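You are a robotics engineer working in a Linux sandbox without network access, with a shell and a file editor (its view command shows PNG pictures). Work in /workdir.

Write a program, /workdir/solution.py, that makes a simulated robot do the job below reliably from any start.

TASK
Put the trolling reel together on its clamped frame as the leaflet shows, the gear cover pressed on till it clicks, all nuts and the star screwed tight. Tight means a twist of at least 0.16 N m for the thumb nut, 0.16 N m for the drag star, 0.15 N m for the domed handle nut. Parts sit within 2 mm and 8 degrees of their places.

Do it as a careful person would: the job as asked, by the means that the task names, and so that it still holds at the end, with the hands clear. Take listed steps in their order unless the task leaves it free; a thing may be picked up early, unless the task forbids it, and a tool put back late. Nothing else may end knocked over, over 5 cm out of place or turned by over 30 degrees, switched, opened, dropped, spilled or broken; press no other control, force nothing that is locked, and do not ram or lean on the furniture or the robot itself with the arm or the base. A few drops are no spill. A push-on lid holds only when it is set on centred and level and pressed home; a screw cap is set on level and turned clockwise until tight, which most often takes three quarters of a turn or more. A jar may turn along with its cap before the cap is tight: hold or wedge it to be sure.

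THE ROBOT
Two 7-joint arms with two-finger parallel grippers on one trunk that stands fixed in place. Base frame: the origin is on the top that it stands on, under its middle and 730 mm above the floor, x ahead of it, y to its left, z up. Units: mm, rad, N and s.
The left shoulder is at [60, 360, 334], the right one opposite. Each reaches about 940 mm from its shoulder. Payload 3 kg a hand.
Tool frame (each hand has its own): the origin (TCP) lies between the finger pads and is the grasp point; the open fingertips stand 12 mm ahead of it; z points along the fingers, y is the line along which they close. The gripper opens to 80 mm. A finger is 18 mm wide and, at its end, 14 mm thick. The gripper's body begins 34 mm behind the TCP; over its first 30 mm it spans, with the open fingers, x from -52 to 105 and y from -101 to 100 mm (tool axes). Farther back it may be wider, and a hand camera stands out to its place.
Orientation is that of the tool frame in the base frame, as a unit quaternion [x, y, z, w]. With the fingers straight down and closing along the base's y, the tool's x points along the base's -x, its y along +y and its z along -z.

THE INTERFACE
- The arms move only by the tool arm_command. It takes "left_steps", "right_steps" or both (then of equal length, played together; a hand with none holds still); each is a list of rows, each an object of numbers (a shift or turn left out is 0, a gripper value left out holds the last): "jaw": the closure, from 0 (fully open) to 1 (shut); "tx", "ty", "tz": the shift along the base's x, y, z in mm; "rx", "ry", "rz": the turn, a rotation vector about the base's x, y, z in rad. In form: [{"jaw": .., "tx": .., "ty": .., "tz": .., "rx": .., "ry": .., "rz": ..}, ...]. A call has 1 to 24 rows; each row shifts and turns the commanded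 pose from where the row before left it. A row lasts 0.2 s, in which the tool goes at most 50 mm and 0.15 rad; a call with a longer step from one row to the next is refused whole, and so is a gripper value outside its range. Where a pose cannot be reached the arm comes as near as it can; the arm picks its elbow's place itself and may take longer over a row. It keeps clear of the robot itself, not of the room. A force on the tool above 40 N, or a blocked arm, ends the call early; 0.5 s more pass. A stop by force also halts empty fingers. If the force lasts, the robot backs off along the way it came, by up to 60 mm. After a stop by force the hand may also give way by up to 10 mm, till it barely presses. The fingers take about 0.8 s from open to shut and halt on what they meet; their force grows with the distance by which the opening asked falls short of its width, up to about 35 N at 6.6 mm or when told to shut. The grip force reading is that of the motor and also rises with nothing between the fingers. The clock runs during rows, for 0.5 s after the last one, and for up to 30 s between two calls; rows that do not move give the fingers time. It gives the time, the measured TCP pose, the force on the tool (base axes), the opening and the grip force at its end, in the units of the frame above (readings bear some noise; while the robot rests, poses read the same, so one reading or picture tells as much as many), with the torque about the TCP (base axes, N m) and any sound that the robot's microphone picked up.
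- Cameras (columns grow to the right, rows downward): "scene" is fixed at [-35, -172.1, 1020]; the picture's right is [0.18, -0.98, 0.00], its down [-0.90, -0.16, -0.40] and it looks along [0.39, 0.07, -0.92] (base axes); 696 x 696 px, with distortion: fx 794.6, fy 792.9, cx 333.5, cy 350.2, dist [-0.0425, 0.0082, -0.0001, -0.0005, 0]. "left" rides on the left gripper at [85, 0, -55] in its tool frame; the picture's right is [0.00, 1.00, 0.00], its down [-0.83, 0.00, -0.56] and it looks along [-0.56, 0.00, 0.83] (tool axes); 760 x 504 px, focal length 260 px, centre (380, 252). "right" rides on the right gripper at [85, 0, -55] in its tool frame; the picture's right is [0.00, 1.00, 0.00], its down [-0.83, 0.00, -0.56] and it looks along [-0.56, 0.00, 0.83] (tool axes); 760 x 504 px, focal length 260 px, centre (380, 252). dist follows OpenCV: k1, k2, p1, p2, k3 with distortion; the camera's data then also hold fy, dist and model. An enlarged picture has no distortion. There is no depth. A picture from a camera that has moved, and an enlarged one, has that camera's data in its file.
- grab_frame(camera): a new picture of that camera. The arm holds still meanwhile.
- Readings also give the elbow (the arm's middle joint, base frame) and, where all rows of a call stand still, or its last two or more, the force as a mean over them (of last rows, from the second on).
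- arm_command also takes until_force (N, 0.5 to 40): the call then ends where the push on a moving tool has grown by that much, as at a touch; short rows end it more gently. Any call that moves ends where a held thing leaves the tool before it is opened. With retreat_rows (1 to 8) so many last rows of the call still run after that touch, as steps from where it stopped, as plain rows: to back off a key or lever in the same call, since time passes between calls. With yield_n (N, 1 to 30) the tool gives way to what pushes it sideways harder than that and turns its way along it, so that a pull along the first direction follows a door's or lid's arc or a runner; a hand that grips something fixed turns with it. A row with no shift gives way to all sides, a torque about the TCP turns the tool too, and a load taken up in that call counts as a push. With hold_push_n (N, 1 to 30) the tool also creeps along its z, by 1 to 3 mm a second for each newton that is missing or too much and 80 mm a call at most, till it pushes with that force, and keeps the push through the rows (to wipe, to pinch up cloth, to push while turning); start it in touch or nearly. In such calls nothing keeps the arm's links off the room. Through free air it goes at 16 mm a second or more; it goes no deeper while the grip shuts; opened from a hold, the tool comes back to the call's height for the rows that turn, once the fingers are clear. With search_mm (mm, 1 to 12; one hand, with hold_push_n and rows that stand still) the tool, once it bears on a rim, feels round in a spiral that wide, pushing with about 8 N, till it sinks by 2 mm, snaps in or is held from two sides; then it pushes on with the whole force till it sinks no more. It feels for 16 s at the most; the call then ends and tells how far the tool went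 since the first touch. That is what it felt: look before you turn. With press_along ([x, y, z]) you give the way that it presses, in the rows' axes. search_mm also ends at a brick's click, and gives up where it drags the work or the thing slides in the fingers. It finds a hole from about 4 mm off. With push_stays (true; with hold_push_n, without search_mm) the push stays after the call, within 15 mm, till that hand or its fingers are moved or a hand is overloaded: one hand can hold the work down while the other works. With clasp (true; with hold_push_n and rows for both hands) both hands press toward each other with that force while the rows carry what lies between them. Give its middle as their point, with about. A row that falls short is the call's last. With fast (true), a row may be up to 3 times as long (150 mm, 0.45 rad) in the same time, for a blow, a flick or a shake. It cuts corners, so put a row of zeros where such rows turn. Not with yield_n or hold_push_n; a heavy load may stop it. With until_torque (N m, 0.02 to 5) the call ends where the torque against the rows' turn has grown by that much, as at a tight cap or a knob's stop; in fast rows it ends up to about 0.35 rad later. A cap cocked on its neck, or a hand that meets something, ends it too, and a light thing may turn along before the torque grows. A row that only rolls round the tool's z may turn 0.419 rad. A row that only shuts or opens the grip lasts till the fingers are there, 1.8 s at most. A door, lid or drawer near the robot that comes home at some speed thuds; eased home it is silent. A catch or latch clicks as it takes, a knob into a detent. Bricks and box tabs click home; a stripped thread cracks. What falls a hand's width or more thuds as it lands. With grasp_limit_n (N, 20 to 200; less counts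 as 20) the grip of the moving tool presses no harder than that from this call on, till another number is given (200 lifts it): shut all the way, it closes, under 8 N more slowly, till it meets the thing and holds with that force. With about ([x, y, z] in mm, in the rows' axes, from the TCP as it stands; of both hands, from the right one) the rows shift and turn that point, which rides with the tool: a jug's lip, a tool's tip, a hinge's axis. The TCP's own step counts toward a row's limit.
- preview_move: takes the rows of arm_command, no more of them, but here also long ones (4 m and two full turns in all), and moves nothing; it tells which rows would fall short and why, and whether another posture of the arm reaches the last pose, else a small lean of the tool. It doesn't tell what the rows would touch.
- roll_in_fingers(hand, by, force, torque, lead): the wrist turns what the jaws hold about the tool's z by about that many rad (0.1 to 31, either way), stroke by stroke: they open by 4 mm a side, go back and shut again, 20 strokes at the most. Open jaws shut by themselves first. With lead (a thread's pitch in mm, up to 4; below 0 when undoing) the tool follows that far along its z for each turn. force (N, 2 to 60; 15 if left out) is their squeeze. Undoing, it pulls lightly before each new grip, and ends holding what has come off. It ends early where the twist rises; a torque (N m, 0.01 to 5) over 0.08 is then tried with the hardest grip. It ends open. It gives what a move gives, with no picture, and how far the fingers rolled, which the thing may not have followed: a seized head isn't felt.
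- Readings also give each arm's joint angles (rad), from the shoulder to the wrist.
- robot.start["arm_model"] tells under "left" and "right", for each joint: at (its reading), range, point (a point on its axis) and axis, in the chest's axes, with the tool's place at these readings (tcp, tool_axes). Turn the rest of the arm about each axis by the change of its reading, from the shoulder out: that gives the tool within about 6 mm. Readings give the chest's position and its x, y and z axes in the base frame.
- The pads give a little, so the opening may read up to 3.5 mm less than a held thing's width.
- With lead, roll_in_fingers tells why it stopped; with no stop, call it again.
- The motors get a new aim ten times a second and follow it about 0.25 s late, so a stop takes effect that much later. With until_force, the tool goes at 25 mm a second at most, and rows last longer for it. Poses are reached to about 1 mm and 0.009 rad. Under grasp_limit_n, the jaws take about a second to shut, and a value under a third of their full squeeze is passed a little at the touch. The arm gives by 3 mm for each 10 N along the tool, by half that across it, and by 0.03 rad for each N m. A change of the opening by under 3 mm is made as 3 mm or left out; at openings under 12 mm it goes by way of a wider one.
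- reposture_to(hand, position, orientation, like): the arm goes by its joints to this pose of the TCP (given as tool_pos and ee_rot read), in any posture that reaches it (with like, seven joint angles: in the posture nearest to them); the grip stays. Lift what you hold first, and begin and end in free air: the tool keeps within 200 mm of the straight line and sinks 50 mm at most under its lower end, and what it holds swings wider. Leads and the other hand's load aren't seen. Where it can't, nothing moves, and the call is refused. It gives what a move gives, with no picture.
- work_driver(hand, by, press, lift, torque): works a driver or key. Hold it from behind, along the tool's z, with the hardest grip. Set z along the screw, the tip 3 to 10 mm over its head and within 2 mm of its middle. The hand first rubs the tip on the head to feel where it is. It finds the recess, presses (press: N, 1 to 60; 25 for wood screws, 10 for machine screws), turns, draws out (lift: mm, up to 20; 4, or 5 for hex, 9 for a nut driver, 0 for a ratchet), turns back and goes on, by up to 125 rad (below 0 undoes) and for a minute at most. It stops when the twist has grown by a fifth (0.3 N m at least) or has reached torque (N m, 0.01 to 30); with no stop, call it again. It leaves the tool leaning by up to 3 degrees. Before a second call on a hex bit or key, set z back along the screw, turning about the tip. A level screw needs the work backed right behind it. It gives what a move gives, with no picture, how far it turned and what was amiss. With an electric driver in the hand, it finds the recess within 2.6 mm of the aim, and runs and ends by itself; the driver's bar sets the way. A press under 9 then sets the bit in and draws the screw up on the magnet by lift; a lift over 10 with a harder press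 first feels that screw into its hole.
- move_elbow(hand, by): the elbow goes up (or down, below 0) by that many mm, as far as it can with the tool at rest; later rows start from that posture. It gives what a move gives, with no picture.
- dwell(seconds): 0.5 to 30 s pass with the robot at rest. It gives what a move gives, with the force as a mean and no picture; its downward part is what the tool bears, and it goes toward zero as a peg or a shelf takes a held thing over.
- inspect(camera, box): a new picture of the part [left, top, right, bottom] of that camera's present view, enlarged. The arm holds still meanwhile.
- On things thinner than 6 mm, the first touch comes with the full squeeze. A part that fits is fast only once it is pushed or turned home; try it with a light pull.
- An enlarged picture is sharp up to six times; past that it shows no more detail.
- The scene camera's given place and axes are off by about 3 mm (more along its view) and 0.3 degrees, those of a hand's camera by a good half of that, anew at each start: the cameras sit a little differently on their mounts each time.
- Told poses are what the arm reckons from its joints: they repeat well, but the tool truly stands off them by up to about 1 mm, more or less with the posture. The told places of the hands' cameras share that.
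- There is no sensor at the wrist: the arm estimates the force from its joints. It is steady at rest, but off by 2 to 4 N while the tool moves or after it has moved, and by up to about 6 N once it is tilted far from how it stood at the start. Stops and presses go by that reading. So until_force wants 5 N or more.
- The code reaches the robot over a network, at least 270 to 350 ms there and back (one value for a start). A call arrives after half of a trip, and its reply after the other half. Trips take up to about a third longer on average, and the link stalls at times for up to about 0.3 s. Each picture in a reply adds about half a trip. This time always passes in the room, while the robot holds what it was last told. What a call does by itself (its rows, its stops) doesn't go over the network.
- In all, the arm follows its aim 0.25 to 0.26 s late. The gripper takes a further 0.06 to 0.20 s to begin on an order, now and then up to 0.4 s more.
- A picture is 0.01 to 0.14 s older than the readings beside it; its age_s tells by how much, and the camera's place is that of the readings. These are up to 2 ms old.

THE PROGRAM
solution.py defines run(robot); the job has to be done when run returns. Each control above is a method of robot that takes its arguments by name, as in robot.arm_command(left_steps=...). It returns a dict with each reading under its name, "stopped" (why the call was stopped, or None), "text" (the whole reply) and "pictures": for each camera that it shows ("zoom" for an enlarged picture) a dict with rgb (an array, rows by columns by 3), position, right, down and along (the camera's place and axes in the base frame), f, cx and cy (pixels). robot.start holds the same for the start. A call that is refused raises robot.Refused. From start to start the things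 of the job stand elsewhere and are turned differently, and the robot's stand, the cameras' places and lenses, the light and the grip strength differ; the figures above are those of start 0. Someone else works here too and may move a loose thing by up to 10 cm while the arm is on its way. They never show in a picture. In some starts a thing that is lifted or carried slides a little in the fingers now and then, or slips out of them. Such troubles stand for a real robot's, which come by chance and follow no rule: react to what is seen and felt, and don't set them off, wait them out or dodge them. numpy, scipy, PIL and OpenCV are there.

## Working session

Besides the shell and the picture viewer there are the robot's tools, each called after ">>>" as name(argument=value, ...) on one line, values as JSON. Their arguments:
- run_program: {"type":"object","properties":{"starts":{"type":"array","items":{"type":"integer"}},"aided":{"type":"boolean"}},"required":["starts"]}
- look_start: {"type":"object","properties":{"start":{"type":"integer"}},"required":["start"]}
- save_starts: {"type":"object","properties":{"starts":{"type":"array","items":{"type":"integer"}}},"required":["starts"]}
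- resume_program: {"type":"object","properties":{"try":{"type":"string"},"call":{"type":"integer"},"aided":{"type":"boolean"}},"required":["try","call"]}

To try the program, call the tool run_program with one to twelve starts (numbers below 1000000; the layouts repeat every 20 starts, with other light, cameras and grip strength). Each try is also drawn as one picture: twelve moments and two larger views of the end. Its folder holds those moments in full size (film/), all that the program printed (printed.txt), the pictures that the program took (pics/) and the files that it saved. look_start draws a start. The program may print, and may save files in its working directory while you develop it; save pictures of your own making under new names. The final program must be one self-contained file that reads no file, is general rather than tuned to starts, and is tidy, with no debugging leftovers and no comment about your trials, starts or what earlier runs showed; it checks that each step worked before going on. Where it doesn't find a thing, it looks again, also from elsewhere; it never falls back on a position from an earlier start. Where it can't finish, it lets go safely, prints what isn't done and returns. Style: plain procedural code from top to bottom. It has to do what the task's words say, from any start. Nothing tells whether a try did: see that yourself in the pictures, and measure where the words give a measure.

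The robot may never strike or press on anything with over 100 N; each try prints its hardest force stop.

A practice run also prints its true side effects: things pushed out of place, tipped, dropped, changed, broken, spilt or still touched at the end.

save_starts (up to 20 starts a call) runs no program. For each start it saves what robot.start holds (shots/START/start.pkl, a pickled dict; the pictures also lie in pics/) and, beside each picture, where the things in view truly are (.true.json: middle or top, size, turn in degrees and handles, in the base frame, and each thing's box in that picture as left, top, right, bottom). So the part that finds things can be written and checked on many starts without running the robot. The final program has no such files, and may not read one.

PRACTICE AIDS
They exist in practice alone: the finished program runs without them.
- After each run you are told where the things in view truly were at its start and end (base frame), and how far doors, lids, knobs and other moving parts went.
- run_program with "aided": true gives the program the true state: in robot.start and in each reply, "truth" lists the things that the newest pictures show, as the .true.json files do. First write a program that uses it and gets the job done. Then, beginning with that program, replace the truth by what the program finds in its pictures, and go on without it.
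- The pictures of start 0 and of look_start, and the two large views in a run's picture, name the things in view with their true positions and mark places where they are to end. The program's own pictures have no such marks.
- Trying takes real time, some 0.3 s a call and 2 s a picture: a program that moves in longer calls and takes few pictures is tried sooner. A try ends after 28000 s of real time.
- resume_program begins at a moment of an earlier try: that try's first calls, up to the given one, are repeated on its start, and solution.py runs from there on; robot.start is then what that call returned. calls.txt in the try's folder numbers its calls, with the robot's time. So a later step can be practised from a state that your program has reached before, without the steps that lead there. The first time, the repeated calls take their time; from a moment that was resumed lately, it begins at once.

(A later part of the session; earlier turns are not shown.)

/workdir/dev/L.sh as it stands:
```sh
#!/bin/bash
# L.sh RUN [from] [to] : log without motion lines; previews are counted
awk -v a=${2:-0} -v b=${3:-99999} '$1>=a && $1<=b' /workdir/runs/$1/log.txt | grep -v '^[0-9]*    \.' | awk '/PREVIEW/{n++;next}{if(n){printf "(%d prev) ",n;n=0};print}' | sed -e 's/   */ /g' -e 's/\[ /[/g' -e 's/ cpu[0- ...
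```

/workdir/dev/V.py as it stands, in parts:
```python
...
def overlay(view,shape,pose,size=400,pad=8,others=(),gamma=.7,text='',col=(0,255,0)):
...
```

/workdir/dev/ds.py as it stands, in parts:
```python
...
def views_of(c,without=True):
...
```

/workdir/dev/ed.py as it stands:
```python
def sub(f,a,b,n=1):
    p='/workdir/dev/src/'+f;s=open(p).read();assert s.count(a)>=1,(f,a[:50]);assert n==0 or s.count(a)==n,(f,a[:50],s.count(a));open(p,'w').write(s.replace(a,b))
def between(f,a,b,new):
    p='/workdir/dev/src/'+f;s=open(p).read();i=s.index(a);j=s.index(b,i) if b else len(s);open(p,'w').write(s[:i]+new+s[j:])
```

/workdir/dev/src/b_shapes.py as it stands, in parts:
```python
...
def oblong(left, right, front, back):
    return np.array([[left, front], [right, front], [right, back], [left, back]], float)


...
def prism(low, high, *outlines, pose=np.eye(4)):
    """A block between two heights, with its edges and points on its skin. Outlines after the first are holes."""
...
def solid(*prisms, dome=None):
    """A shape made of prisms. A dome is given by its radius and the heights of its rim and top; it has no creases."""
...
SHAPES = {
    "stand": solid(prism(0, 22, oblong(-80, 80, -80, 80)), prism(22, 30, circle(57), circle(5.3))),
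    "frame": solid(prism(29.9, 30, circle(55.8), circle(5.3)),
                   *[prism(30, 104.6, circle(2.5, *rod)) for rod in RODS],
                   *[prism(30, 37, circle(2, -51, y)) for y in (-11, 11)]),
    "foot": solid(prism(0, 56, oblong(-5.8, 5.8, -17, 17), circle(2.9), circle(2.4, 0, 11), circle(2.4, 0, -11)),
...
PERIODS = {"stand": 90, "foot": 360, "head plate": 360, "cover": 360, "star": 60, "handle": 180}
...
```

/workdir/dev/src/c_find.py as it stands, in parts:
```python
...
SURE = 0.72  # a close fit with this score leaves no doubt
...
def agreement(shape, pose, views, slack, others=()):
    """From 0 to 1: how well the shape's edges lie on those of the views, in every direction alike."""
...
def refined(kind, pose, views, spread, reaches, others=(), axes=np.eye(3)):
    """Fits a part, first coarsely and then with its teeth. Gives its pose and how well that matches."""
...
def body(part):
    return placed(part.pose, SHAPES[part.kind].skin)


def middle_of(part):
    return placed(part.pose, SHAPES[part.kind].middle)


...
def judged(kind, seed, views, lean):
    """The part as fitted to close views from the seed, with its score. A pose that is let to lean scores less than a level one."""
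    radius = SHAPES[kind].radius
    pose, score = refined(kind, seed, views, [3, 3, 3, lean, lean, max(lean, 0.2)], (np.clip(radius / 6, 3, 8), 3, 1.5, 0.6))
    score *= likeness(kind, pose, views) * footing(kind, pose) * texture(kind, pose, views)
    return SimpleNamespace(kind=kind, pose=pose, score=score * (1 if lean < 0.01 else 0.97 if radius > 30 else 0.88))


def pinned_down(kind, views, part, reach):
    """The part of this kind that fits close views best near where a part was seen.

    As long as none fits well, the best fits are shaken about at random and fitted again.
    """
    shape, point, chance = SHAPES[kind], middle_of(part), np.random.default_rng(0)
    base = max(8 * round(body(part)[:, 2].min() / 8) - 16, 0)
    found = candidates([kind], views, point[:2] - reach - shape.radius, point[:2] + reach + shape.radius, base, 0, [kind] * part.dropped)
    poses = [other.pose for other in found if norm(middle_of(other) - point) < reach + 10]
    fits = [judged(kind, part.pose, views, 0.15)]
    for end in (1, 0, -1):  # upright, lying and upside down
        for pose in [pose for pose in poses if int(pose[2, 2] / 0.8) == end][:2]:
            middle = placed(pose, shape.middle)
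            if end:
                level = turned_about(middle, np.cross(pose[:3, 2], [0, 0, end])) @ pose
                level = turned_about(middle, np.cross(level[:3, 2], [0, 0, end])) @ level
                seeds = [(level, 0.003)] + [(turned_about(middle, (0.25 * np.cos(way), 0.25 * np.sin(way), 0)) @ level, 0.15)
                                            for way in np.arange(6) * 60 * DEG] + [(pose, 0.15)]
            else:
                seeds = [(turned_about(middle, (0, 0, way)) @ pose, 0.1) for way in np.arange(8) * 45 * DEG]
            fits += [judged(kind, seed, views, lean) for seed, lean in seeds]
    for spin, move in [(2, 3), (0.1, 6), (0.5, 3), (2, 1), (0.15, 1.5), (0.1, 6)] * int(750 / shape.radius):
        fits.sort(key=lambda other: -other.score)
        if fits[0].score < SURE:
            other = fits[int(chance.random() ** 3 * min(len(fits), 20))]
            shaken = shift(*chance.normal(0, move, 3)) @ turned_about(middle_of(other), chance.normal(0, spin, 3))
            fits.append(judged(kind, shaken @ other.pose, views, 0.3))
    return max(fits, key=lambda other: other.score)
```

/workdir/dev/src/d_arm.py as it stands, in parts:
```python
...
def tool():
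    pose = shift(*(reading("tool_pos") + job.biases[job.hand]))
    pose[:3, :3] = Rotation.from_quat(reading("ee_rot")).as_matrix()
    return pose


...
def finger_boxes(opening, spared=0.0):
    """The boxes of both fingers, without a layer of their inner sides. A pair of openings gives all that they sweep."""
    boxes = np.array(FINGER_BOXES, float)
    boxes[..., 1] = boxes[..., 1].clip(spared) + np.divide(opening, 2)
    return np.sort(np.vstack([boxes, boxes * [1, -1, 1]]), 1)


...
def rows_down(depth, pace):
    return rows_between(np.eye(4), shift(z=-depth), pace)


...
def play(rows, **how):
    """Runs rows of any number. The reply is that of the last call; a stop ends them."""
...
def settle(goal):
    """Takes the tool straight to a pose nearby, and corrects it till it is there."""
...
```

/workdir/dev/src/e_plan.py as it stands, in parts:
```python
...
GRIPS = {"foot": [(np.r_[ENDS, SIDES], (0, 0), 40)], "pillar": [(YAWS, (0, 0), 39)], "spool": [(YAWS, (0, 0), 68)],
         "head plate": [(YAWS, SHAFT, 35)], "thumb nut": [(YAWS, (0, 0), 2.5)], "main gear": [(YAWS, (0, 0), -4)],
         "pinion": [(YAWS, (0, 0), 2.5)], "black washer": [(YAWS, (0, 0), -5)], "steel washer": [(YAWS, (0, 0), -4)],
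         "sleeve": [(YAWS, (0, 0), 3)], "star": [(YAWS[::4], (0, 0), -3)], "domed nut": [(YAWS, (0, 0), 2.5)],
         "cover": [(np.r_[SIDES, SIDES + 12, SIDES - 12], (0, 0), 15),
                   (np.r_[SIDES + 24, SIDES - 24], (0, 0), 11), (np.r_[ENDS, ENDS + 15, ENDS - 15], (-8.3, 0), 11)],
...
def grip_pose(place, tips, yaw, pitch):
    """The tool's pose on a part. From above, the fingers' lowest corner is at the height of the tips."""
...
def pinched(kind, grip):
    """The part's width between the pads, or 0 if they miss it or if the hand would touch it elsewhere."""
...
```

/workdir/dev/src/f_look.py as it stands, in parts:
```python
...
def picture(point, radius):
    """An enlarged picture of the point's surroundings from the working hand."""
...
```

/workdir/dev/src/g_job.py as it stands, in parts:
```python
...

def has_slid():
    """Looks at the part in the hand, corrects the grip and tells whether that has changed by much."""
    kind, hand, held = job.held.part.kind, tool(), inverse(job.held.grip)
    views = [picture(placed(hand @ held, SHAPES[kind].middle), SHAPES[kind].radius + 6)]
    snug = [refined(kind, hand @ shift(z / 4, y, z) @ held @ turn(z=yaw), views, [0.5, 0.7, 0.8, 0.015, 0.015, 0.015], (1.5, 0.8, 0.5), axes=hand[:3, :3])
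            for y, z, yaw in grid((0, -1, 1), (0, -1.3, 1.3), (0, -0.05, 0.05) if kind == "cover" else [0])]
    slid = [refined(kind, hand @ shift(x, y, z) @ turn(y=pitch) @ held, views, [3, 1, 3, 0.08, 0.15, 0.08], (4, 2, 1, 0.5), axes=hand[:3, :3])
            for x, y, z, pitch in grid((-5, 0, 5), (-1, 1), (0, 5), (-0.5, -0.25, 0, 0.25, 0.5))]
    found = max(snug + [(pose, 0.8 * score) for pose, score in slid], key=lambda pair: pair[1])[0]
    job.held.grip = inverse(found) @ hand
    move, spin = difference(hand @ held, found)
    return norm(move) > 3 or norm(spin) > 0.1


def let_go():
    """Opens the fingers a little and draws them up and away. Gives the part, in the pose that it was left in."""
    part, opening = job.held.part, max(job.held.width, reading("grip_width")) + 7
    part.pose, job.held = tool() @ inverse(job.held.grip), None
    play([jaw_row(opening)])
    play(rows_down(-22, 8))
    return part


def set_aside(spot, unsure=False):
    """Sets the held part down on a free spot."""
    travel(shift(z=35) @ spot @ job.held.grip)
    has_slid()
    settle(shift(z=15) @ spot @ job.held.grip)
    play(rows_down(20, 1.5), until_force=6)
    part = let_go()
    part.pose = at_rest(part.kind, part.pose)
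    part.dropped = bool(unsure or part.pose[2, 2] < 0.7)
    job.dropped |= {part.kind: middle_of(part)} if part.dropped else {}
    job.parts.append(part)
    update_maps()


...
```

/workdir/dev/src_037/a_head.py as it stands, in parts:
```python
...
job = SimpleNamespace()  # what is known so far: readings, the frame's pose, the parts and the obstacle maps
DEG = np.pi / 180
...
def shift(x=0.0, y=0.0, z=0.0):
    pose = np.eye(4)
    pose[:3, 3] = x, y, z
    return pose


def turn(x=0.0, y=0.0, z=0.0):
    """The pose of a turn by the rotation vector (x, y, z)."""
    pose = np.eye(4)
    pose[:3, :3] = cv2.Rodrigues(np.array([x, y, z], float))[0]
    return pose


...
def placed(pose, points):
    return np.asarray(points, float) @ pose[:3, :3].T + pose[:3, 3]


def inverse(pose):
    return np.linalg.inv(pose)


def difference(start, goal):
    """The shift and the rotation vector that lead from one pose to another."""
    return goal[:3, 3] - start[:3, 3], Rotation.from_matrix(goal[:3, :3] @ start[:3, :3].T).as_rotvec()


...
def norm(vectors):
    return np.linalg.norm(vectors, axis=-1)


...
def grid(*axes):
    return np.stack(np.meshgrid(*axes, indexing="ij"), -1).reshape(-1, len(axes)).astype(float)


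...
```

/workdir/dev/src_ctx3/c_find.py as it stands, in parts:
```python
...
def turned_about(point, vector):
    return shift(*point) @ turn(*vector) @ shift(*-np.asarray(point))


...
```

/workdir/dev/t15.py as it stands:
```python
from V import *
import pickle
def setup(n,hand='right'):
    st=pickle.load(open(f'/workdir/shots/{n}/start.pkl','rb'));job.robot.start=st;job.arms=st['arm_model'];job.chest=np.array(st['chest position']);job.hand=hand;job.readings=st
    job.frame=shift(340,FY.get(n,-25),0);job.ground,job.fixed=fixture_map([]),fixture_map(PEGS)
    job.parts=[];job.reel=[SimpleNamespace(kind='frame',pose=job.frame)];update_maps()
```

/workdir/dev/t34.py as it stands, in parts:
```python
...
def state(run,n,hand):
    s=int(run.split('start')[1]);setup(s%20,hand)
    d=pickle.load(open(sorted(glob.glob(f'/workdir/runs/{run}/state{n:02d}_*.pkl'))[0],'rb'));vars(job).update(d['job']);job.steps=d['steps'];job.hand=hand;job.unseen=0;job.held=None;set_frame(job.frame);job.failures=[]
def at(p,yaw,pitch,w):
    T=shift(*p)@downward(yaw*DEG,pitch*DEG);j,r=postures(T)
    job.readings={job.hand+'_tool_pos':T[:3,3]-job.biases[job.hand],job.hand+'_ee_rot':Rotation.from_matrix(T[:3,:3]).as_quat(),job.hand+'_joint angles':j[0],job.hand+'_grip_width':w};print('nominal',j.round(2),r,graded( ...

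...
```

```bash
cd /workdir/dev; export OMP_NUM_THREADS=1; cat > t90.py <<'E'
from t34 import *
state('038_start210',0,'right')
print(np.round(job.arms['right']['range'],2).tolist())
for p,y,pi in [((471.2,-477.2,82.7),-165,20),((471.2,-477.2,55),-165,20),((471.2,-477.2,169),-165,20),((289.9,-424.6,169.4),0,20),((471.2,-477.2,82.7),-165,0),((471.2,-477.2,82.7),15,-20)]:
    at(p,y,pi,34)
E
python3 t90.py; cd ..; grep -h PREVIEW runs/038_start208/log.txt | sed 's/.*fall short: //; s/row [0-9, ]*(//; s/short by.*rad//; s/row [0-9]*//' | cut -c1-120| sort | uniq -c | sort -rn | head -5; for r in runs/03[3578]_*; do echo -n "$(basename $r | cut -c1-3,10-):$(grep -c 'joint 5\|joint 6' $r/log.txt) "; done; echo; python3 - <<'E'
import glob,re,collections,numpy as np
st=collections.defaultdict(list)
for f in sorted(glob.glob('/workdir/runs/03[3-8]_*/log.txt')):
    for l in open(f):
        m=re.search(r'has_slid (.+?) (True|False) .*tight(\S+) loose(\S+) .*(o\d+)',l)
        if m: st[m[1]].append((max(float(m[3]),float(m[4])),f.split('/')[3][9:]+m[5]))
for k,v in st.items(): v.sort();print(k,len(v),'median',v[len(v)//2][0],v[:7])
E
```

```text
[[-2.86, 2.86], [-1.73, 1.73], [-2.86, 2.86], [0.1, 3.04], [-2.86, 2.86], [-0.58, 3.12], [-3.65, 2.08]]
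nominal [[-0.14  0.22  0.    2.59  1.54  0.13  1.23]] [ True] [16.]
nominal [[-0.14  0.32 -0.    2.52  1.75  0.14  1.01]] [ True] [0.]
nominal [[-0.21 -0.1  -0.    2.76  0.78  0.23  1.93]] [ True] [16.]
nominal [[-0.23 -0.47 -0.    2.98 -0.09  0.98 -0.16]] [ True] [16.]
nominal [[-0.28  0.19  0.    2.63 -0.    0.32 -3.68]] [False] [0.]
nominal [[-0.14  0.22 -0.    2.59  1.54  0.13 -1.92]] [ True] [8.]
    168 : the arm would meet the other arm; ; another posture of the arm reaches the last pose)
     18 : the arm would meet the robot's body; ; another posture of the arm reaches the last pose)
      4 : joint 7 at its end (1 is at the shoulder); ; another posture of the arm reaches the last pose)
      2 : the arm is stretched; ; another posture of the arm reaches the last pose)
033100:0 033102:0 033103:0 033106:0 033108:0 033109:0 033110:0 033111:0 033113:0 033116:0 033118:0 033119:0 035124:0 035125:0 035126:0 035129:0 035130:0 035131:0 035133:0 035134:0 035136:0 035137:0 035138:0 035146:0 037140:0 037141:0 037142:0 037143:0 037147:0 037148:0 037150:0 037152:1 037155:3 037157:0 037159:0 037166:0 038200:0 038201:0 038202:0 038203:0 038204:0 038205:0 038206:0 038207:0 038208:0 038209:0 038210:701 038211:0 
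cover 69 median 0.87 [(0.69, '152o53'), (0.74, '152o52'), (0.74, '152o55'), (0.76, '152o76'), (0.77, '152o54'), (0.77, '152o77'), (0.78, '152o56')]
foot 76 median 0.89 [(0.76, '111o6'), (0.76, '131o2'), (0.77, '131o4'), (0.77, '211o13'), (0.79, '148o3'), (0.8, '111o8'), (0.8, '211o6')]
pillar 98 median 0.94 [(0.29, '131o21'), (0.83, '124o8'), (0.86, '131o13'), (0.87, '109o7'), (0.87, '141o5'), (0.87, '204o8'), (0.88, '118o5')]
spool 44 median 0.86 [(0.75, '211o26'), (0.78, '134o11'), (0.78, '157o11'), (0.79, '125o11'), (0.79, '201o13'), (0.8, '148o14'), (0.81, '111o19')]
head plate 50 median 0.77 [(0.25, '205o14'), (0.25, '205o15'), (0.25, '205o16'), (0.26, '205o18'), (0.3, '205o17'), (0.33, '159o14'), (0.62, '205o40')]
thumb nut 159 median 0.86 [(0.72, '209o28'), (0.74, '206o23'), (0.75, '130o30'), (0.76, '129o2'), (0.77, '116o34'), (0.77, '136o30'), (0.77, '148o30')]
main gear 42 median 0.83 [(0.74, '159o31'), (0.75, '204o29'), (0.75, '208o32'), (0.77, '103o29'), (0.78, '113o42'), (0.79, '133o34'), (0.79, '211o44')]
pinion 63 median 0.93 [(0.63, '110o46'), (0.63, '110o47'), (0.74, '141o30'), (0.78, '116o45'), (0.82, '152o2'), (0.85, '116o44'), (0.86, '206o42')]
black washer 43 median 0.81 [(0.71, '209o40'), (0.73, '134o35'), (0.73, '201o37'), (0.76, '108o36'), (0.76, '125o37'), (0.76, '129o38'), (0.76, '138o35')]
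steel washer 45 median 0.87 [(0.73, '126o50'), (0.78, '205o65'), (0.8, '201o41'), (0.83, '109o43'), (0.83, '124o39'), (0.84, '134o38'), (0.85, '102o40')]
sleeve 42 median 0.87 [(0.79, '211o56'), (0.81, '126o53'), (0.81, '208o44'), (0.82, '140o44'), (0.83, '116o54'), (0.83, '152o42'), (0.84, '124o42')]
star 38 median 0.89 [(0.83, '109o52'), (0.85, '211o62'), (0.86, '110o66'), (0.86, '133o52'), (0.86, '205o74'), (0.87, '118o48'), (0.87, '126o61')]
handle 115 median 0.73 [(0.56, '118o52'), (0.56, '138o51'), (0.59, '140o90'), (0.6, '116o64'), (0.6, '124o57'), (0.6, '147o82'), (0.61, '141o93')]
domed nut 41 median 0.81 [(0.6, '116o73'), (0.69, '116o72'), (0.69, '116o74'), (0.74, '108o60'), (0.75, '100o63'), (0.75, '116o70'), (0.76, '102o59')]
```

```bash
cd /workdir/dev; cat src/b_smap.py; cat t51.py; sed -n 1,200p zdev.py | tail -n +80 | cut -c1-220
```

```text
# ---------------------------------------------------------------------------------------------------- the workplace

MAP_CORNER, MAP_CELL, MAP_SHAPE = np.array([-300, -1200]), 2.0, (650, 1200)
# The furniture round the frame, in the frame's axes: left, right, front, back and height of each block.
FURNITURE = [(-140, 175, 95, 220, 8), (-140, 175, -360, -95, 8), (-140, 175, 295, 900, 8),  # boards
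             (-130, 150, 318, 900, 40), (-10, 900, -900, -405, 180),  # the neighbour's things and the bench
             (-80, 80, -80, 80, 22), (-121, -89, -140, -131, 16), (-121, -89, -209, -200, 16)]  # frame's base, ribs
# Round fixtures: place, radius and height of the spool's stand, the pegs with their collars and the frame's clamps.
PEGS = [(110, -305, 20, 20), (145, 155, 3, 20), (75, 125, 3, 20), (75, 190, 3, 20),
        *[(-10, y, *size) for y in (-235, -322) for size in ((4, 26), (8.5, 14))],
        *[(10, y, *size) for y in (125, 190) for size in ((4, 28), (8.5, 17))],
        *[(x * out, y * out, *size) for x in (-1, 1) for y in (-1, 1) for out, *size in ((44, 9.5, 34), (54, 9.5, 34), (50, 6.5, 40))]]
LEAFLETS = [(-276, 150), (440, 900)]  # each leans away from its foot, between two sides
LEAFLET_FOOT, LEAFLET_SLOPE, LEAFLET_TOP = 184, 1.73, 275


def cells(points):
    index = np.rint((points[..., :2] - MAP_CORNER) / MAP_CELL).astype(int)
    return index[..., 0].clip(0, MAP_SHAPE[0] - 1), index[..., 1].clip(0, MAP_SHAPE[1] - 1)


def widened(heights, margin):
    size = 2 * round(margin / MAP_CELL) + 1
    return cv2.dilate(heights, cv2.getStructuringElement(cv2.MORPH_ELLIPSE, (size, size)))


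def map_spots():
    return (MAP_CORNER + MAP_CELL * grid(*map(np.arange, MAP_SHAPE))).reshape(*MAP_SHAPE, 2)


def robot_map():
    """The height of the robot's own post, mast and feet, and of the scene camera where that stands low."""
    spots, camera = map_spots(), job.robot.start["pictures"]["scene"]["position"]
    x, y = spots[..., 0], np.abs(spots[..., 1])
    column = np.hypot(x - 60, y - 360)
    return np.select([(x < -10) & (y < 30), (norm(spots - camera[:2]) < 100) & (camera[2] < 750), column < 74,
                      (column < 96) | ((x < 50) & (np.abs(y - 360) < 98)), (norm(spots) < 35) | ((np.abs(x) < 72) & (y < 27)),
                      norm(spots) < 52], [900, 900, 420, 130, 108, 52]).astype(np.float32)


def fixture_map(pegs):
    """The height of all that stands fixed: the robot and the furniture round the frame."""
    x, y = np.moveaxis((map_spots() - job.frame[:2, 3]) @ job.frame[:2, :2], 2, 0)
    blocks = [(height, (x > left) & (x < right) & (y > front) & (y < back)) for left, right, front, back, height in FURNITURE]
    blocks += [(height, np.hypot(x - peg_x, y - peg_y) < radius) for peg_x, peg_y, radius, height in pegs]
    blocks += [(np.minimum((x - LEAFLET_FOOT) * LEAFLET_SLOPE, LEAFLET_TOP), (y > front) & (y < back)) for front, back in LEAFLETS]
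    heights = robot_map()
    for height, where in blocks:
        np.maximum(heights, height * where, out=heights, casting="unsafe")
    return heights
from ds import *
ims=[]
for run in [r for r in ALL if any(a.startswith(r.split("start")[1]+"o") for a in sys.argv)]:
    for c in cases(run):
        if run.split('start')[1]+'o'+c.o not in sys.argv: continue
        V=views_of(c);eye=[eye_of(v) for v in V]
        A=0;b=0
        for v,e in zip(V,eye):
            d=e[:3,:3]@unit(np.r_[(v.size/2-v.centre)/v.f,1]);P=np.eye(3)-np.outer(d,d);A=A+P;b=b+P@e[:3,3]
        p=np.linalg.solve(A,b);job.parts=[q for q in job.parts if norm(middle_of(q)-p)>30];update_maps()
        part=SimpleNamespace(kind=c.kind,pose=shift(*(p-SHAPES[c.kind].middle)),dropped=c.dropped or not c.ok)
        t=time.time();f=pinned_down(c.kind,V,part,20);t=time.time()-t
        sh=TEETH[c.kind][1] if c.kind in TEETH and f.pose[2,2]>.8 else SHAPES[c.kind]
        txt=f"{run[-3:]}o{c.o} {c.kind} "+(f"{f.score:.2f} ag{agreement(sh,f.pose,V,.5):.2f} lk{likeness(c.kind,f.pose,V):.2f} tx{texture(c.kind,f.pose,V):.2f} ft{footing(c.kind,f.pose):.2f} t{np.arccos(f.pose[2,2].clip(-1,1))/DEG:.0f} {middle_of(f).round()}" if f else 'none')
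        print(txt,'| was',c.ok,c.tilt,[(x[1],x[3]) for x in c.truth],'%.0fs'%t,flush=True)
        ims.append(np.hstack([overlay(v,SHAPES[c.kind],f.pose,330,text=txt[:22] if v is V[0] else '') for v in V]))
ims+=[0*ims[0]]*(-len(ims)%2)
cv2.imwrite('/workdir/v/a.png',np.vstack([np.hstack(ims[i:i+2]) for i in range(0,len(ims),2)]))
_wrap('do_step',lambda r,a,p:f"DONE {a[0].kind} real{_t.time()-_T0:.0f}")
_att=attempt
def attempt(action,*g):
    def f(*a):
        try: return action(*a)
        except Exception as e: note('SETBACK' if isinstance(e,Setback) else 'SETBACK CRASH '+repr(e)[:80],action.__name__,'/'.join(x.name for x in __import__('traceback').extract_tb(e.__traceback__) if x.name not in('g',
    return _att(f,*g)
_wrap('slide',lambda r,a,p:f"{a[0].kind} {r} {middle_of(a[0])}");_wrap('check_seat');_wrap('recover',lambda r,a,p:f"lost{job.lost}");_wrap('make_room',lambda r,a,p:a[0].kind);_wrap('set_aside',lambda r,a,p:f"{job.parts[-
# stress: drop parts on purpose now and then, and leave out the screwing
_rs=np.random.RandomState(0);_STRESS={}
_take=take
def take(part,way,views):
    _take(part,way,views)
    if _rs.rand()<_STRESS.get('drop',0)/2: play(rows_down(-_rs.uniform(5,50),48));_drop()
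def _drop():
    note('DROP ON PURPOSE',job.held.part.kind,tool()[:3,3]);play([jaw_row(reading('grip_width')+12),{}]);play(rows_down(-10,10)+[jaw_row(0)]);raise Setback('dropped on purpose')
_travel=travel
def travel(goal,opening=None):
    if job.held and _STRESS and _rs.rand()<_STRESS.get('drop',0)/2:
        s=tool();load=placed(inverse(job.held.grip),thinned(SHAPES[job.held.part.kind].skin,3));P=route(s,goal,reading('grip_width'),load);k=_rs.randint(1,len(P)+1)
        checked(play([row for pair in zip([s]+P[:k],P[:k]) for row in rows_between(*pair)]));_drop()
    return _travel(goal,opening)
_tighten=tighten
def tighten(step):
    if _STRESS.get('quick') and step.kind!='star': return
    return _tighten(step)

import pickle as _pk
_KEEP=('hand','frame','parts','reel','failures','barred','mistakes','surveys','stale','mounts','biases','arms','chest','hard_places','lost','dropped')
_steps=[]
_ls=leaflet_steps
def leaflet_steps():
    if not _steps: _steps.extend(_ls())
    return _steps
_persist=persist
_skip=[0]
def persist(action,*g,**k):
    nm='ready' if action is get_ready else 'step' if action is do_step else 'other'
    if _skip[0] and nm=='ready':
        import glob;d=min((_pk.load(open(f,'rb')) for f in glob.glob('/workdir/dev/resume/*.pkl')),key=lambda d:abs(d['readings']['clock']-job.robot.start['clock']))
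        note('RESUME',d['n'],d['readings']['clock'],job.robot.start['clock']);vars(job).update(d['job']);_steps.extend(d['steps'][:d['n']]+_ls()[d['n']:]);_skip[0]=d['n'];_calls[0]=d['calls']
        real=job.robot;job.robot=type('P',(),{'start':d['start'],'__getattr__':lambda s,k:getattr(real,k)})()
        job.readings=real.start if 'left_tool_pos' in real.start else d['readings'];job.unseen=0;set_frame(job.frame);return True
    if nm=='step':
        n=[s is g[0] for s in _steps].index(True)
        if n<_skip[0]: return True
        st={'pictures':{k:{**v,'rgb':np.zeros((*v['rgb'].shape[:2],0))} for k,v in job.robot.start['pictures'].items()}}
        _pk.dump(dict(job={k:getattr(job,k) for k in _KEEP},steps=_steps,n=n,calls=_calls[0],start=st,readings={k:v for k,v in job.readings.items() if k!='pictures'}),open(f'state{n:02d}_{_calls[0]}.pkl','wb'))
        note('== STEP',n,g[0].kind,'call',_calls[0])
    elif action is clear_the_way and _skip[0]>=4: return True
    return _persist(action,*g,**k)
_run=run
def run(robot):
    if robot.start.get('clock',1)>0:
        _skip[0]=1;robot.start.setdefault('arm_model',None);robot.start.setdefault('chest position',[0,0,0])
    _rs.seed(int(np.sum(robot.start['pictures']['left']['rgb'][::9,::9],dtype=np.int64))%99991 if 'left' in robot.start.get('pictures',{}) else 0)
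    try: _run(robot)
    finally:
        import resource;note('END real%.0f cpu%.0f mem%d'%(_t.time()-_T0,_t.process_time(),resource.getrusage(0).ru_maxrss//1024))
```

```bash
cd /workdir/dev; cat ds.py | cut -c1-260; grep -l has_slid t*.py; cat ed.py; W=200 ./L.sh 035_start131 | grep -B3 -A4 "o21$" | cut -c1-200;  W=200 ./L.sh 037_start159 | grep -B3 -A2 "o14$" | cut -c1-200
```

```text
"""examine / held / hunt cases from logs"""
from t15 import *
import re
def load_state(run):
    s=int(run.split('start')[1]);setup(s%20)
    F=sorted(glob.glob(f'/workdir/runs/{run}/state*.pkl'),key=lambda f:int(f.split('_')[-1][:-4]));return [pickle.load(open(f,'rb')) for f in F]
def cases(run,pat=r'examine|best'):
    calls=[(int(l.split()[0]),float(l.split()[1]),l.split()[3]) for l in open(f'/workdir/runs/{run}/calls.txt') if len(l.split())>3]
    Z=sorted(int(os.path.basename(f).split('_')[0]) for f in glob.glob(f'/workdir/runs/{run}/pics/*_zoom.png'))
    ins=[(n,t) for n,t,k in calls if k=='inspect'];pic=dict(zip([n for n,t in ins],Z));L=open(f'/workdir/runs/{run}/log.txt').read().split('\n');hand='right';out=[]
    for i,l in enumerate(L):
        m=re.match(r'\d+    \. ([lr]) ',l)
        if m: hand={'l':'left','r':'right'}[m[1]]
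        m=re.match(r'(\d+) +('+pat+r') ([a-z ]+?)(\*?) \[(.*?)\] y(\S+) t(\S+) (?:up(\S+))?',l)
        if not m or m[2]=='best' and 'examine' not in L[i+1]: continue
        t=int(m[1]);ns=[n for n,tt in ins if tt<=t+1.7][-2:]
        tr=re.findall(r'([a-z ]+)\[([^\]]*)\]y(\S+?)t(\d+);',l)
        out.append(SimpleNamespace(run=run,t=t,ok=m[2]=='examine',kind=m[3],dropped=bool(m[4]),pos=np.array(m[5].split(),float),yaw=float(m[6]),tilt=float(m[7]),up=m[8] and float(m[8]),ns=ns,pics=[pic.get(n) for n in ns],hand=hand,truth=tr,o=re.search(r' o(\d+
    return out
_st={}
def views_of(c,without=True):
    if c.run not in _st: _st.clear();_st[c.run]=load_state(c.run);_st['f']=None
    S=_st[c.run];d=([d for d in S if d['calls']<=c.ns[0]] or S[:1])[-1]
    vars(job).update({k:v for k,v in d['job'].items() if k!='hand'});job.steps=d['steps'];job.unseen=0;job.hand=c.hand
    if _st['f'] is None: set_frame(job.frame);_st['f']=1
    job.parts=[p for p in job.parts if norm(middle_of(p)-c.pos)>30];update_maps();V=[]
    for n in c.pics:
        v=view_of(vt.load(f'/workdir/runs/{c.run}/pics/{n:03d}_zoom.png'),c.hand)
        fingers=[prism(low[2],high[2],oblong(low[0],high[0],low[1],high[1])) for low,high in finger_boxes(80)]
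        v.blockers=[(solid(*fingers),v.told@inverse(CAMERA))];V.append(v)
    return V
ALL=[os.path.basename(d) for d in sorted(glob.glob('/workdir/runs/0*')) if os.path.exists(d+'/log.txt') and glob.glob(d+'/state*.pkl') and int(os.path.basename(d)[:3])>=28]
if __name__=='__main__':
    import collections
    C=[c for r in ALL for c in cases(r)];print(len(ALL),len(C),collections.Counter((c.kind,c.ok,c.tilt>5) for c in C))
t32.py
t33.py
t39.py
t78.py
def sub(f,a,b,n=1):
    p='/workdir/dev/src/'+f;s=open(p).read();assert s.count(a)>=1,(f,a[:50]);assert n==0 or s.count(a)==n,(f,a[:50],s.count(a));open(p,'w').write(s.replace(a,b))
def between(f,a,b,new):
    p='/workdir/dev/src/'+f;s=open(p).read();i=s.index(a);j=s.index(b,i) if b else len(s);open(p,'w').write(s[:i]+new+s[j:])
771 examine pillar* [444.2 63.4 7.2] y-180.0 t89.5 up-0.0 [0.67] o20 reel pillar[415.0, 64.0, 6.0]y-90.0t90;
771 plan_for pillar right yaw180 pitch90 open26 cost21.4 spot[175.6 189. 6. ]
805 take pillar hover0.93 all0.87 d[-0.2 -0.1 -1.2] w10.0/12.0
812 has_slid pillar True d[-6.8 -1. 2. ] r[0.7 6.3 -1.9] tight0.18 loose0.29 d[-6.8 -1. 2. ] r[0.7 6.3 -1.9] o21
821 set_aside pillar [175.1 188.5 1. ] y-119.8 t90.0
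821 plan_for pillar left yaw0 pitch-52 open26 cost16.8 spotNone
849 best pillar [151. 189.5 4.5] y-17.2 t52.3 [0.22] o22
849 SETBACK do_step do_step/bring/<genexpr>/fetch/examine : the pillar is not where it was seen
483 examine head plate [451.6 -186.7 10.2] y-0.7 t0.1 up1.0 [0.8] o13
483 plan_for head plate left yaw330 pitch0 open24 cost2.8 spotNone
506 take head plate hover0.83 all0.82 d[-0. 0. -0.] w8.7/9.9
513 has_slid head plate False d[-0.1 1.3 -0. ] r[-0.1 0.1 -0.1] tight0.31 loose0.33 d[3.7 0.9 4.3] r[0.5 -2.9 0.3] o14
535 seen_on_reel head plate off[0.3 -0.1 -0.8] [341.4 -25.5 85.2] y-0.1 t0.3 s0.31 next0.30 o15
543 seen_on_reel head plate off[-0.4 0. 11.8] [340.8 -25.4 97.8] y0.8 t0.1 s0.26 next0.25 o16
```

```bash
cd /workdir/dev; export OMP_NUM_THREADS=1; cp -r src src_038; cat > /tmp/e.py <<'E'
from ed import *
between('g_job.py','def has_slid():','def let_go():','''def has_slid():
    """Looks at the part in the hand, corrects the grip and tells whether that has changed by much."""
    def slid(*choices):
        seeds = [hand @ turn(y=pitch) @ shift(x, y, z) @ held for x, y, z, pitch in grid(*choices)]
        loose = [refined(kind, seed, views, [3, 1, 3, 0.08, 0.15, 0.08], (4, 2, 1, 0.5), axes=hand[:3, :3]) for seed in seeds]
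        return [(pose, 0.8 * score) for pose, score in loose]

    kind, hand, held = job.held.part.kind, tool(), inverse(job.held.grip)
    views = [picture(placed(hand @ held, SHAPES[kind].middle), SHAPES[kind].radius + 6)]
    fits = [refined(kind, hand @ shift(z / 4, y, z) @ held @ turn(z=yaw), views, [0.5, 0.7, 0.8, 0.015, 0.015, 0.015], (1.5, 0.8, 0.5), axes=hand[:3, :3])
            for y, z, yaw in grid((0, -1, 1), (0, -1.3, 1.3), (0, -0.05, 0.05) if kind == "cover" else [0])]
    fits += slid((-5, 0, 5), (-1, 1), (0, 5), np.linspace(-0.5, 0.5, 5))
    if max(score for _, score in fits) < 0.42:
        fits += slid((-6, 0, 6), [0], np.arange(0, SHAPES[kind].radius / 1.5, 4), np.linspace(-1.2, 1.2, 13))
    found = max(fits, key=lambda pair: pair[1])[0]
    job.held.grip = inverse(found) @ hand
    move, spin = difference(hand @ held, found)
    return norm(move) > 3 or norm(spin) > 0.1


''')
sub('g_job.py','''    settle(shift(z=15) @ spot @ job.held.grip)
    play(rows_down(20, 1.5), until_force=6)''','''    settle(shift(z=25) @ spot @ job.held.grip)
    play(rows_down(30, 1.5), until_force=6)''')
sub('c_find.py','''            fits.append(judged(kind, shaken @ other.pose, views, 0.3))
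    return''','''            fits.append(judged(kind, shaken @ other.pose, views, 0.3))
    best = max(fits, key=lambda other: other.score)
    if best.score < SURE:
        fits += [judged(kind, best.pose @ turn(z=yaw * DEG), views, 0.05) for yaw in range(12, PERIODS.get(kind, 0), 12)]
    return''')
sub('c_find.py','''    As long as none fits well, the best fits are shaken about at random and fitted again.''','''    As long as none fits well, the best fits are shaken about at random and fitted again, and at last turned about their axis.''')
E
PYTHONPATH=. python3 /tmp/e.py; cat > t91.py <<'E'
from ds import *
ims=[]
for run,t,kind,hand,yaw,pitch,w in [('038_start205',457,'head plate','right',330,0,5.6),('038_start205',636,'head plate','right',330,0,5.6),('037_start159',513,'head plate','left',330,0,6),('035_start131',812,'pillar','right',180,90,10)]:
    calls=[(int(l.split()[0]),float(l.split()[1]),l.split()[3]) for l in open(f'/workdir/runs/{run}/calls.txt') if len(l.split())>3]
    Z=sorted(int(os.path.basename(f).split('_')[0]) for f in glob.glob(f'/workdir/runs/{run}/pics/*_zoom.png'))
    ins=[(n,tt) for n,tt,k in calls if k=='inspect'];pic=dict(zip([n for n,tt in ins],Z));n=[n for n,tt in ins if tt<=t+1.7][-1]
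    c=SimpleNamespace(run=run,ns=[n],pics=[pic[n]],hand=hand,pos=np.zeros(3));v=views_of(c)[0];T=v.blockers[0][1]
    v.blockers=[(solid(*[prism(low[2],high[2],oblong(low[0],high[0],low[1],high[1])) for low,high in finger_boxes(w)]),T)]
    G=has_slid.__globals__;G['tool']=lambda:T;G['picture']=lambda *a:v
    _,place,tips=GRIPS[kind][0];grip=grip_pose(place,tips,yaw*DEG,pitch*DEG);job.held=SimpleNamespace(part=SimpleNamespace(kind=kind),grip=grip)
    t0=time.time();r=has_slid();P=T@inverse(job.held.grip);e=difference(inverse(grip),inverse(job.held.grip));print(run,r,e[0].round(1),(e[1]/DEG).round(),'%.2f'%agreement(SHAPES[kind],P,[v],.5),'%.0fs'%(time.time()-t0))
    ims.append(overlay(v,SHAPES[kind],P,330))
cv2.imwrite('/workdir/v/b.png',np.hstack(ims))
E
python3 t91.py & python3 t51.py 205o19 205o23 205o27 205o39; wait; python3 -c "
import cv2,numpy as np;a=cv2.imread('/workdir/v/a.png');b=cv2.imread('/workdir/v/b.png');cv2.imwrite('/workdir/v/a.png',np.vstack([b,a]))"
```

```text
205o19 head plate 0.67 ag0.69 lk1.00 tx1.00 ft1.00 t19 [464. -61.  53.] | was True 20.0 [] 29s
205o23 head plate 0.44 ag0.44 lk1.00 tx1.00 ft1.00 t0 [453. -63.  57.] | was True 18.7 [] 29s
038_start205 True [ 29.1  -1.3 -43. ] [ 1. 59. -2.] 0.42 19s
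038_start205 True [ 38.2   0.1 -45.1] [-1. 69.  1.] 0.57 18s
037_start159 True [ 46.   -1.3 -47.2] [ 2. 69.  0.] 0.53 18s
035_start131 True [4.  0.5 5.4] [-0. 11. -2.] 0.29 4s
205o27 head plate 0.66 ag0.68 lk1.00 tx1.00 ft1.00 t20 [465. -62.  54.] | was True 20.3 [] 24s
205o39 head plate 0.51 ag0.52 lk1.00 tx1.00 ft1.00 t7 [464. -54.  56.] | was True 7.7 [] 27s
```

View /workdir/v/a.png

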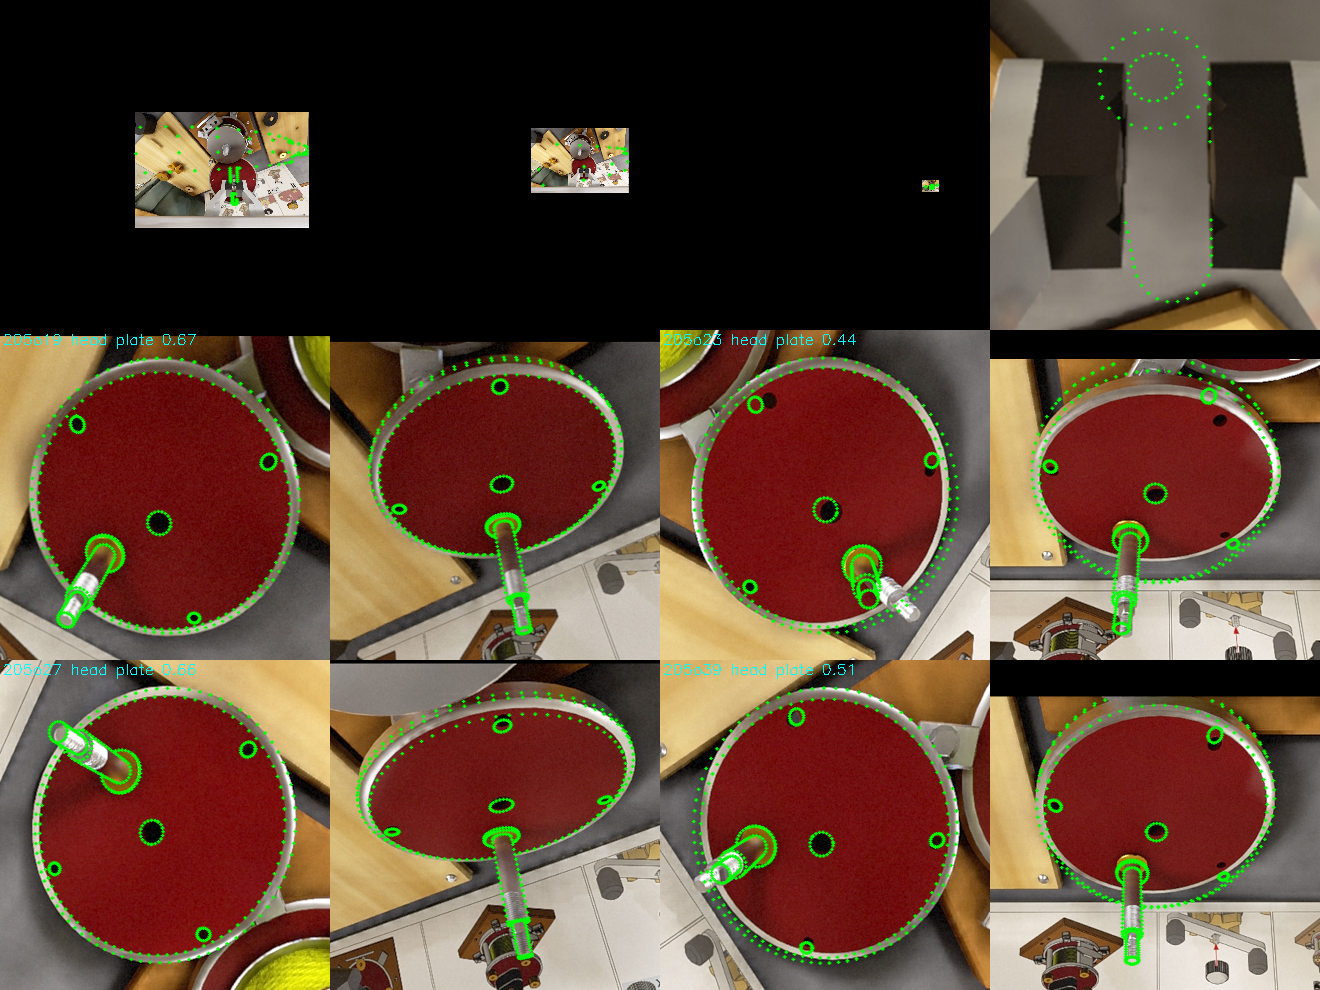

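```bash
cd /workdir/dev; export OMP_NUM_THREADS=1; cat > /tmp/e.py <<'E'
from ed import *
between('g_job.py','    def slid(*choices):','    kind, hand, held =','''    def slid(moves):
        loose = [refined(kind, hand @ move @ held, views, [3, 1, 3, 0.08, 0.15, 0.08], (4, 2, 1, 0.5), axes=hand[:3, :3]) for move in moves]
        return [(pose, 0.8 * score) for pose, score in loose]

''')
between('g_job.py','    fits += slid((-5, 0, 5)','    found = max(fits','''    fits += slid(shift(x, y, z) @ turn(y=pitch) for x, y, z, pitch in grid((-5, 0, 5), (-1, 1), (0, 5), np.linspace(-0.5, 0.5, 5)))
    if max(score for _, score in fits) < 0.42:
        moves = [turn(y=pitch) @ shift(x, 0, z) for x, z, pitch in grid((-6, 0, 6), np.arange(0, 36, 4), np.linspace(-1.2, 1.2, 17))]
        fits += slid(move for move in moves if pinched(kind, inverse(move @ held)))
''')
sub('c_find.py','''            middle = placed(pose, shape.middle)
            if end:''','''            middle = placed(pose, shape.skin.mean(0))
            if end:''')
sub('c_find.py','turned_about(middle_of(other), chance.normal(0, spin, 3))','turned_about(body(other).mean(0), chance.normal(0, spin, 3))')
E
PYTHONPATH=. python3 /tmp/e.py; python3 t91.py & python3 t51.py 205o21 205o23 205o37 205o39; wait; python3 -c "
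import cv2,numpy as np;a=cv2.imread('/workdir/v/a.png');b=cv2.imread('/workdir/v/b.png');cv2.imwrite('/workdir/v/a.png',np.vstack([b,a]))"
```

```text
205o21 head plate 0.66 ag0.68 lk1.00 tx1.00 ft1.00 t19 [464. -61.  54.] | was True 19.0 [] 27s
205o23 head plate 0.69 ag0.71 lk1.00 tx1.00 ft1.00 t19 [464. -62.  53.] | was True 18.7 [] 29s
038_start205 True [26.6  0.6 15.6] [-1. 25.  1.] 0.30 18s
038_start205 False [0.5 1.1 1.4] [-0.  0. -0.] 0.23 18s
037_start159 False [-0.8  1.4 -1.1] [-0. -0. -0.] 0.30 18s
035_start131 True [-0.5  0.9  7.9] [-0. 13. -3.] 0.31 3s
205o37 head plate 0.62 ag0.64 lk1.00 tx1.00 ft0.99 t19 [470. -54.  53.] | was True 17.7 [] 28s
205o39 head plate 0.65 ag0.67 lk1.00 tx1.00 ft1.00 t19 [471. -54.  52.] | was True 7.7 [] 29s
```

View /workdir/v/a.png

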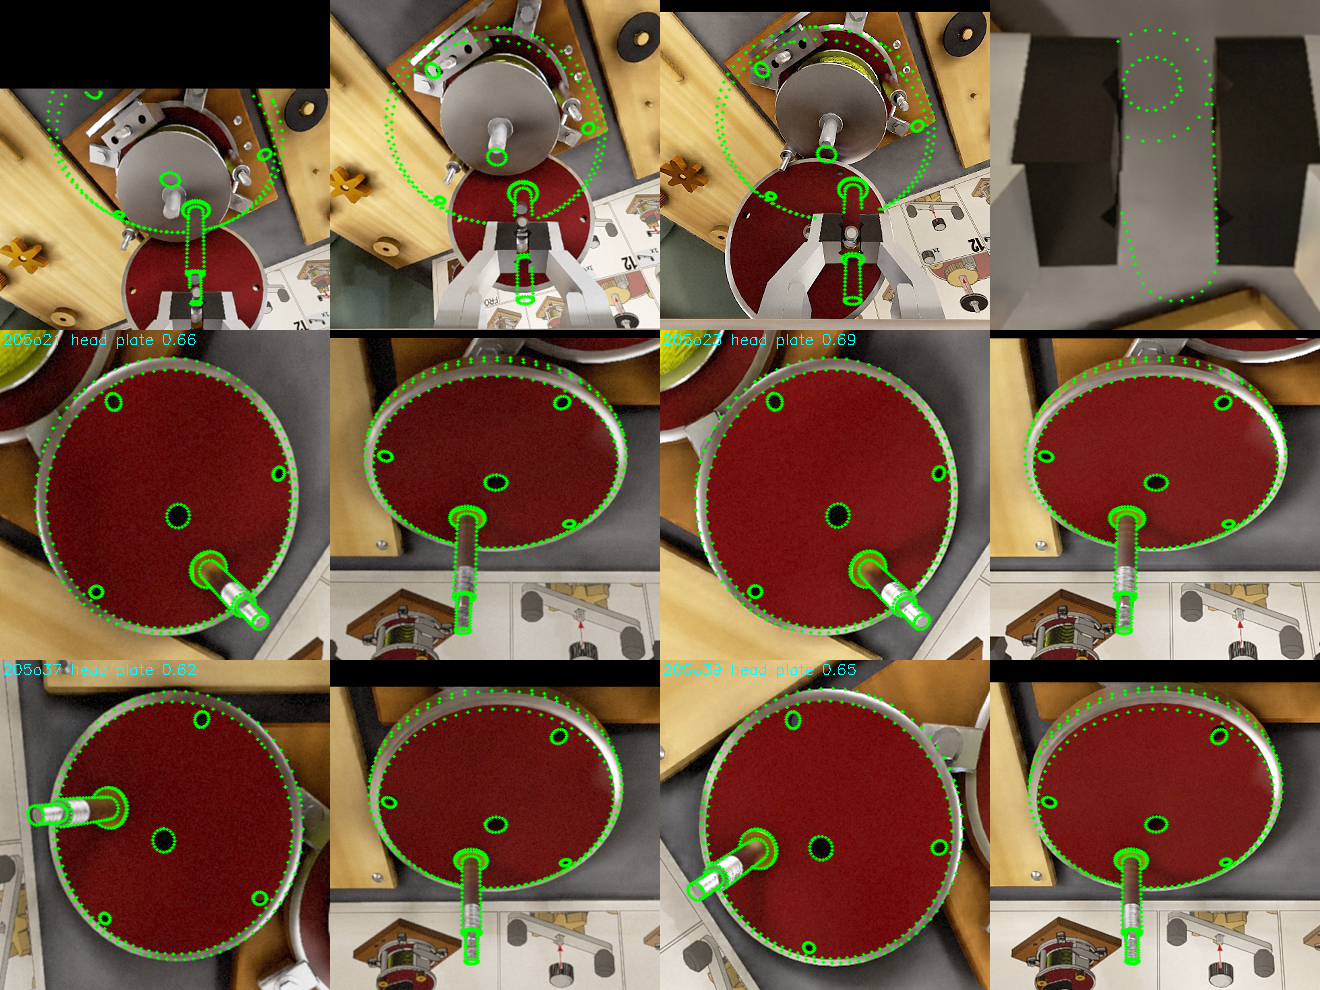

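```bash
cd /workdir/dev; export OMP_NUM_THREADS=1; sed -e "s/^    t0=time.time();r=has_slid.*/    held=inverse(grip);R=[];rs=np.random.RandomState(0);t0=time.time()\n    while time.time()-t0<35:\n        a=(rs.uniform(-1.2,-.3),rs.uniform(-8,8),rs.uniform(0,35),rs.uniform(-.9,.9));s=T@turn(y=a[0])@shift(a[1],0,a[2])@turn(z=a[3])@held;p,sc=refined(kind,s,[v],[5,3,5,.15,.15,.2],(10,5,2,1,.5),axes=T[:3,:3]);R.append((sc,a,p))\n    R.sort(key=lambda r:-r[0]);P=R[0][2]\n    for sc,a,p in R[:3]: m=inverse(T)@p@grip;print(run,len(R),'%.2f'%sc,np.round(a,2),'rot',(Rotation.from_matrix(m[:3,:3]).as_rotvec()\/DEG).round(),'top',placed(inverse(T)@p,[30,0,70]).round(1),'mid',placed(inverse(T)@p,[30,0,45]).round(1),pinched(kind,inverse(p)@T))/" -e "s/,('035_start131',812,'pillar','right',180,90,10)//" -e "s/,('038_start205',636,'head plate','right',330,0,5.6)//" t91.py > t92.py; sed -i 's/^from ds import \*/from ds import *\nfrom scipy.spatial.transform import Rotation/' t92.py; python3 t92.py
```

```text
038_start205 957 0.58 [-1.08  5.59 12.29  0.54] rot [-16. -61.  26.] top [7.4 0.5 5.5] mid [-14.8   0.4  16.9] 7.8592636368981506
038_start205 957 0.55 [-1.07  3.36 14.76  0.55] rot [-15. -60.  26.] top [5.8 0.5 4.4] mid [-16.1   0.4  16.3] 8.136259041407959
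038_start205 957 0.48 [-1.02  0.45 23.5   0.44] rot [-14. -58.  26.] top [-1.4  0.4  4.6] mid [-22.8  -0.1  17.7] 6.321075327035584
037_start159 896 0.67 [-1.02  1.06  6.5  -0.71] rot [ 25. -56. -42.] top [12.3  0.7 -3.7] mid [-9.4  0.5  8.7] 10.007530983425415
037_start159 896 0.67 [-1.03 -6.2   1.48 -0.49] rot [ 18. -60. -25.] top [ 9.6  0.3 -9. ] mid [-12.5  -0.9   2.6] 10.07322248562702
037_start159 896 0.64 [-1.08 -6.83  5.39 -0.46] rot [ 18. -61. -24.] top [ 9.6  0.2 -9. ] mid [-12.6  -1.    2.4] 10.097295483841293
```

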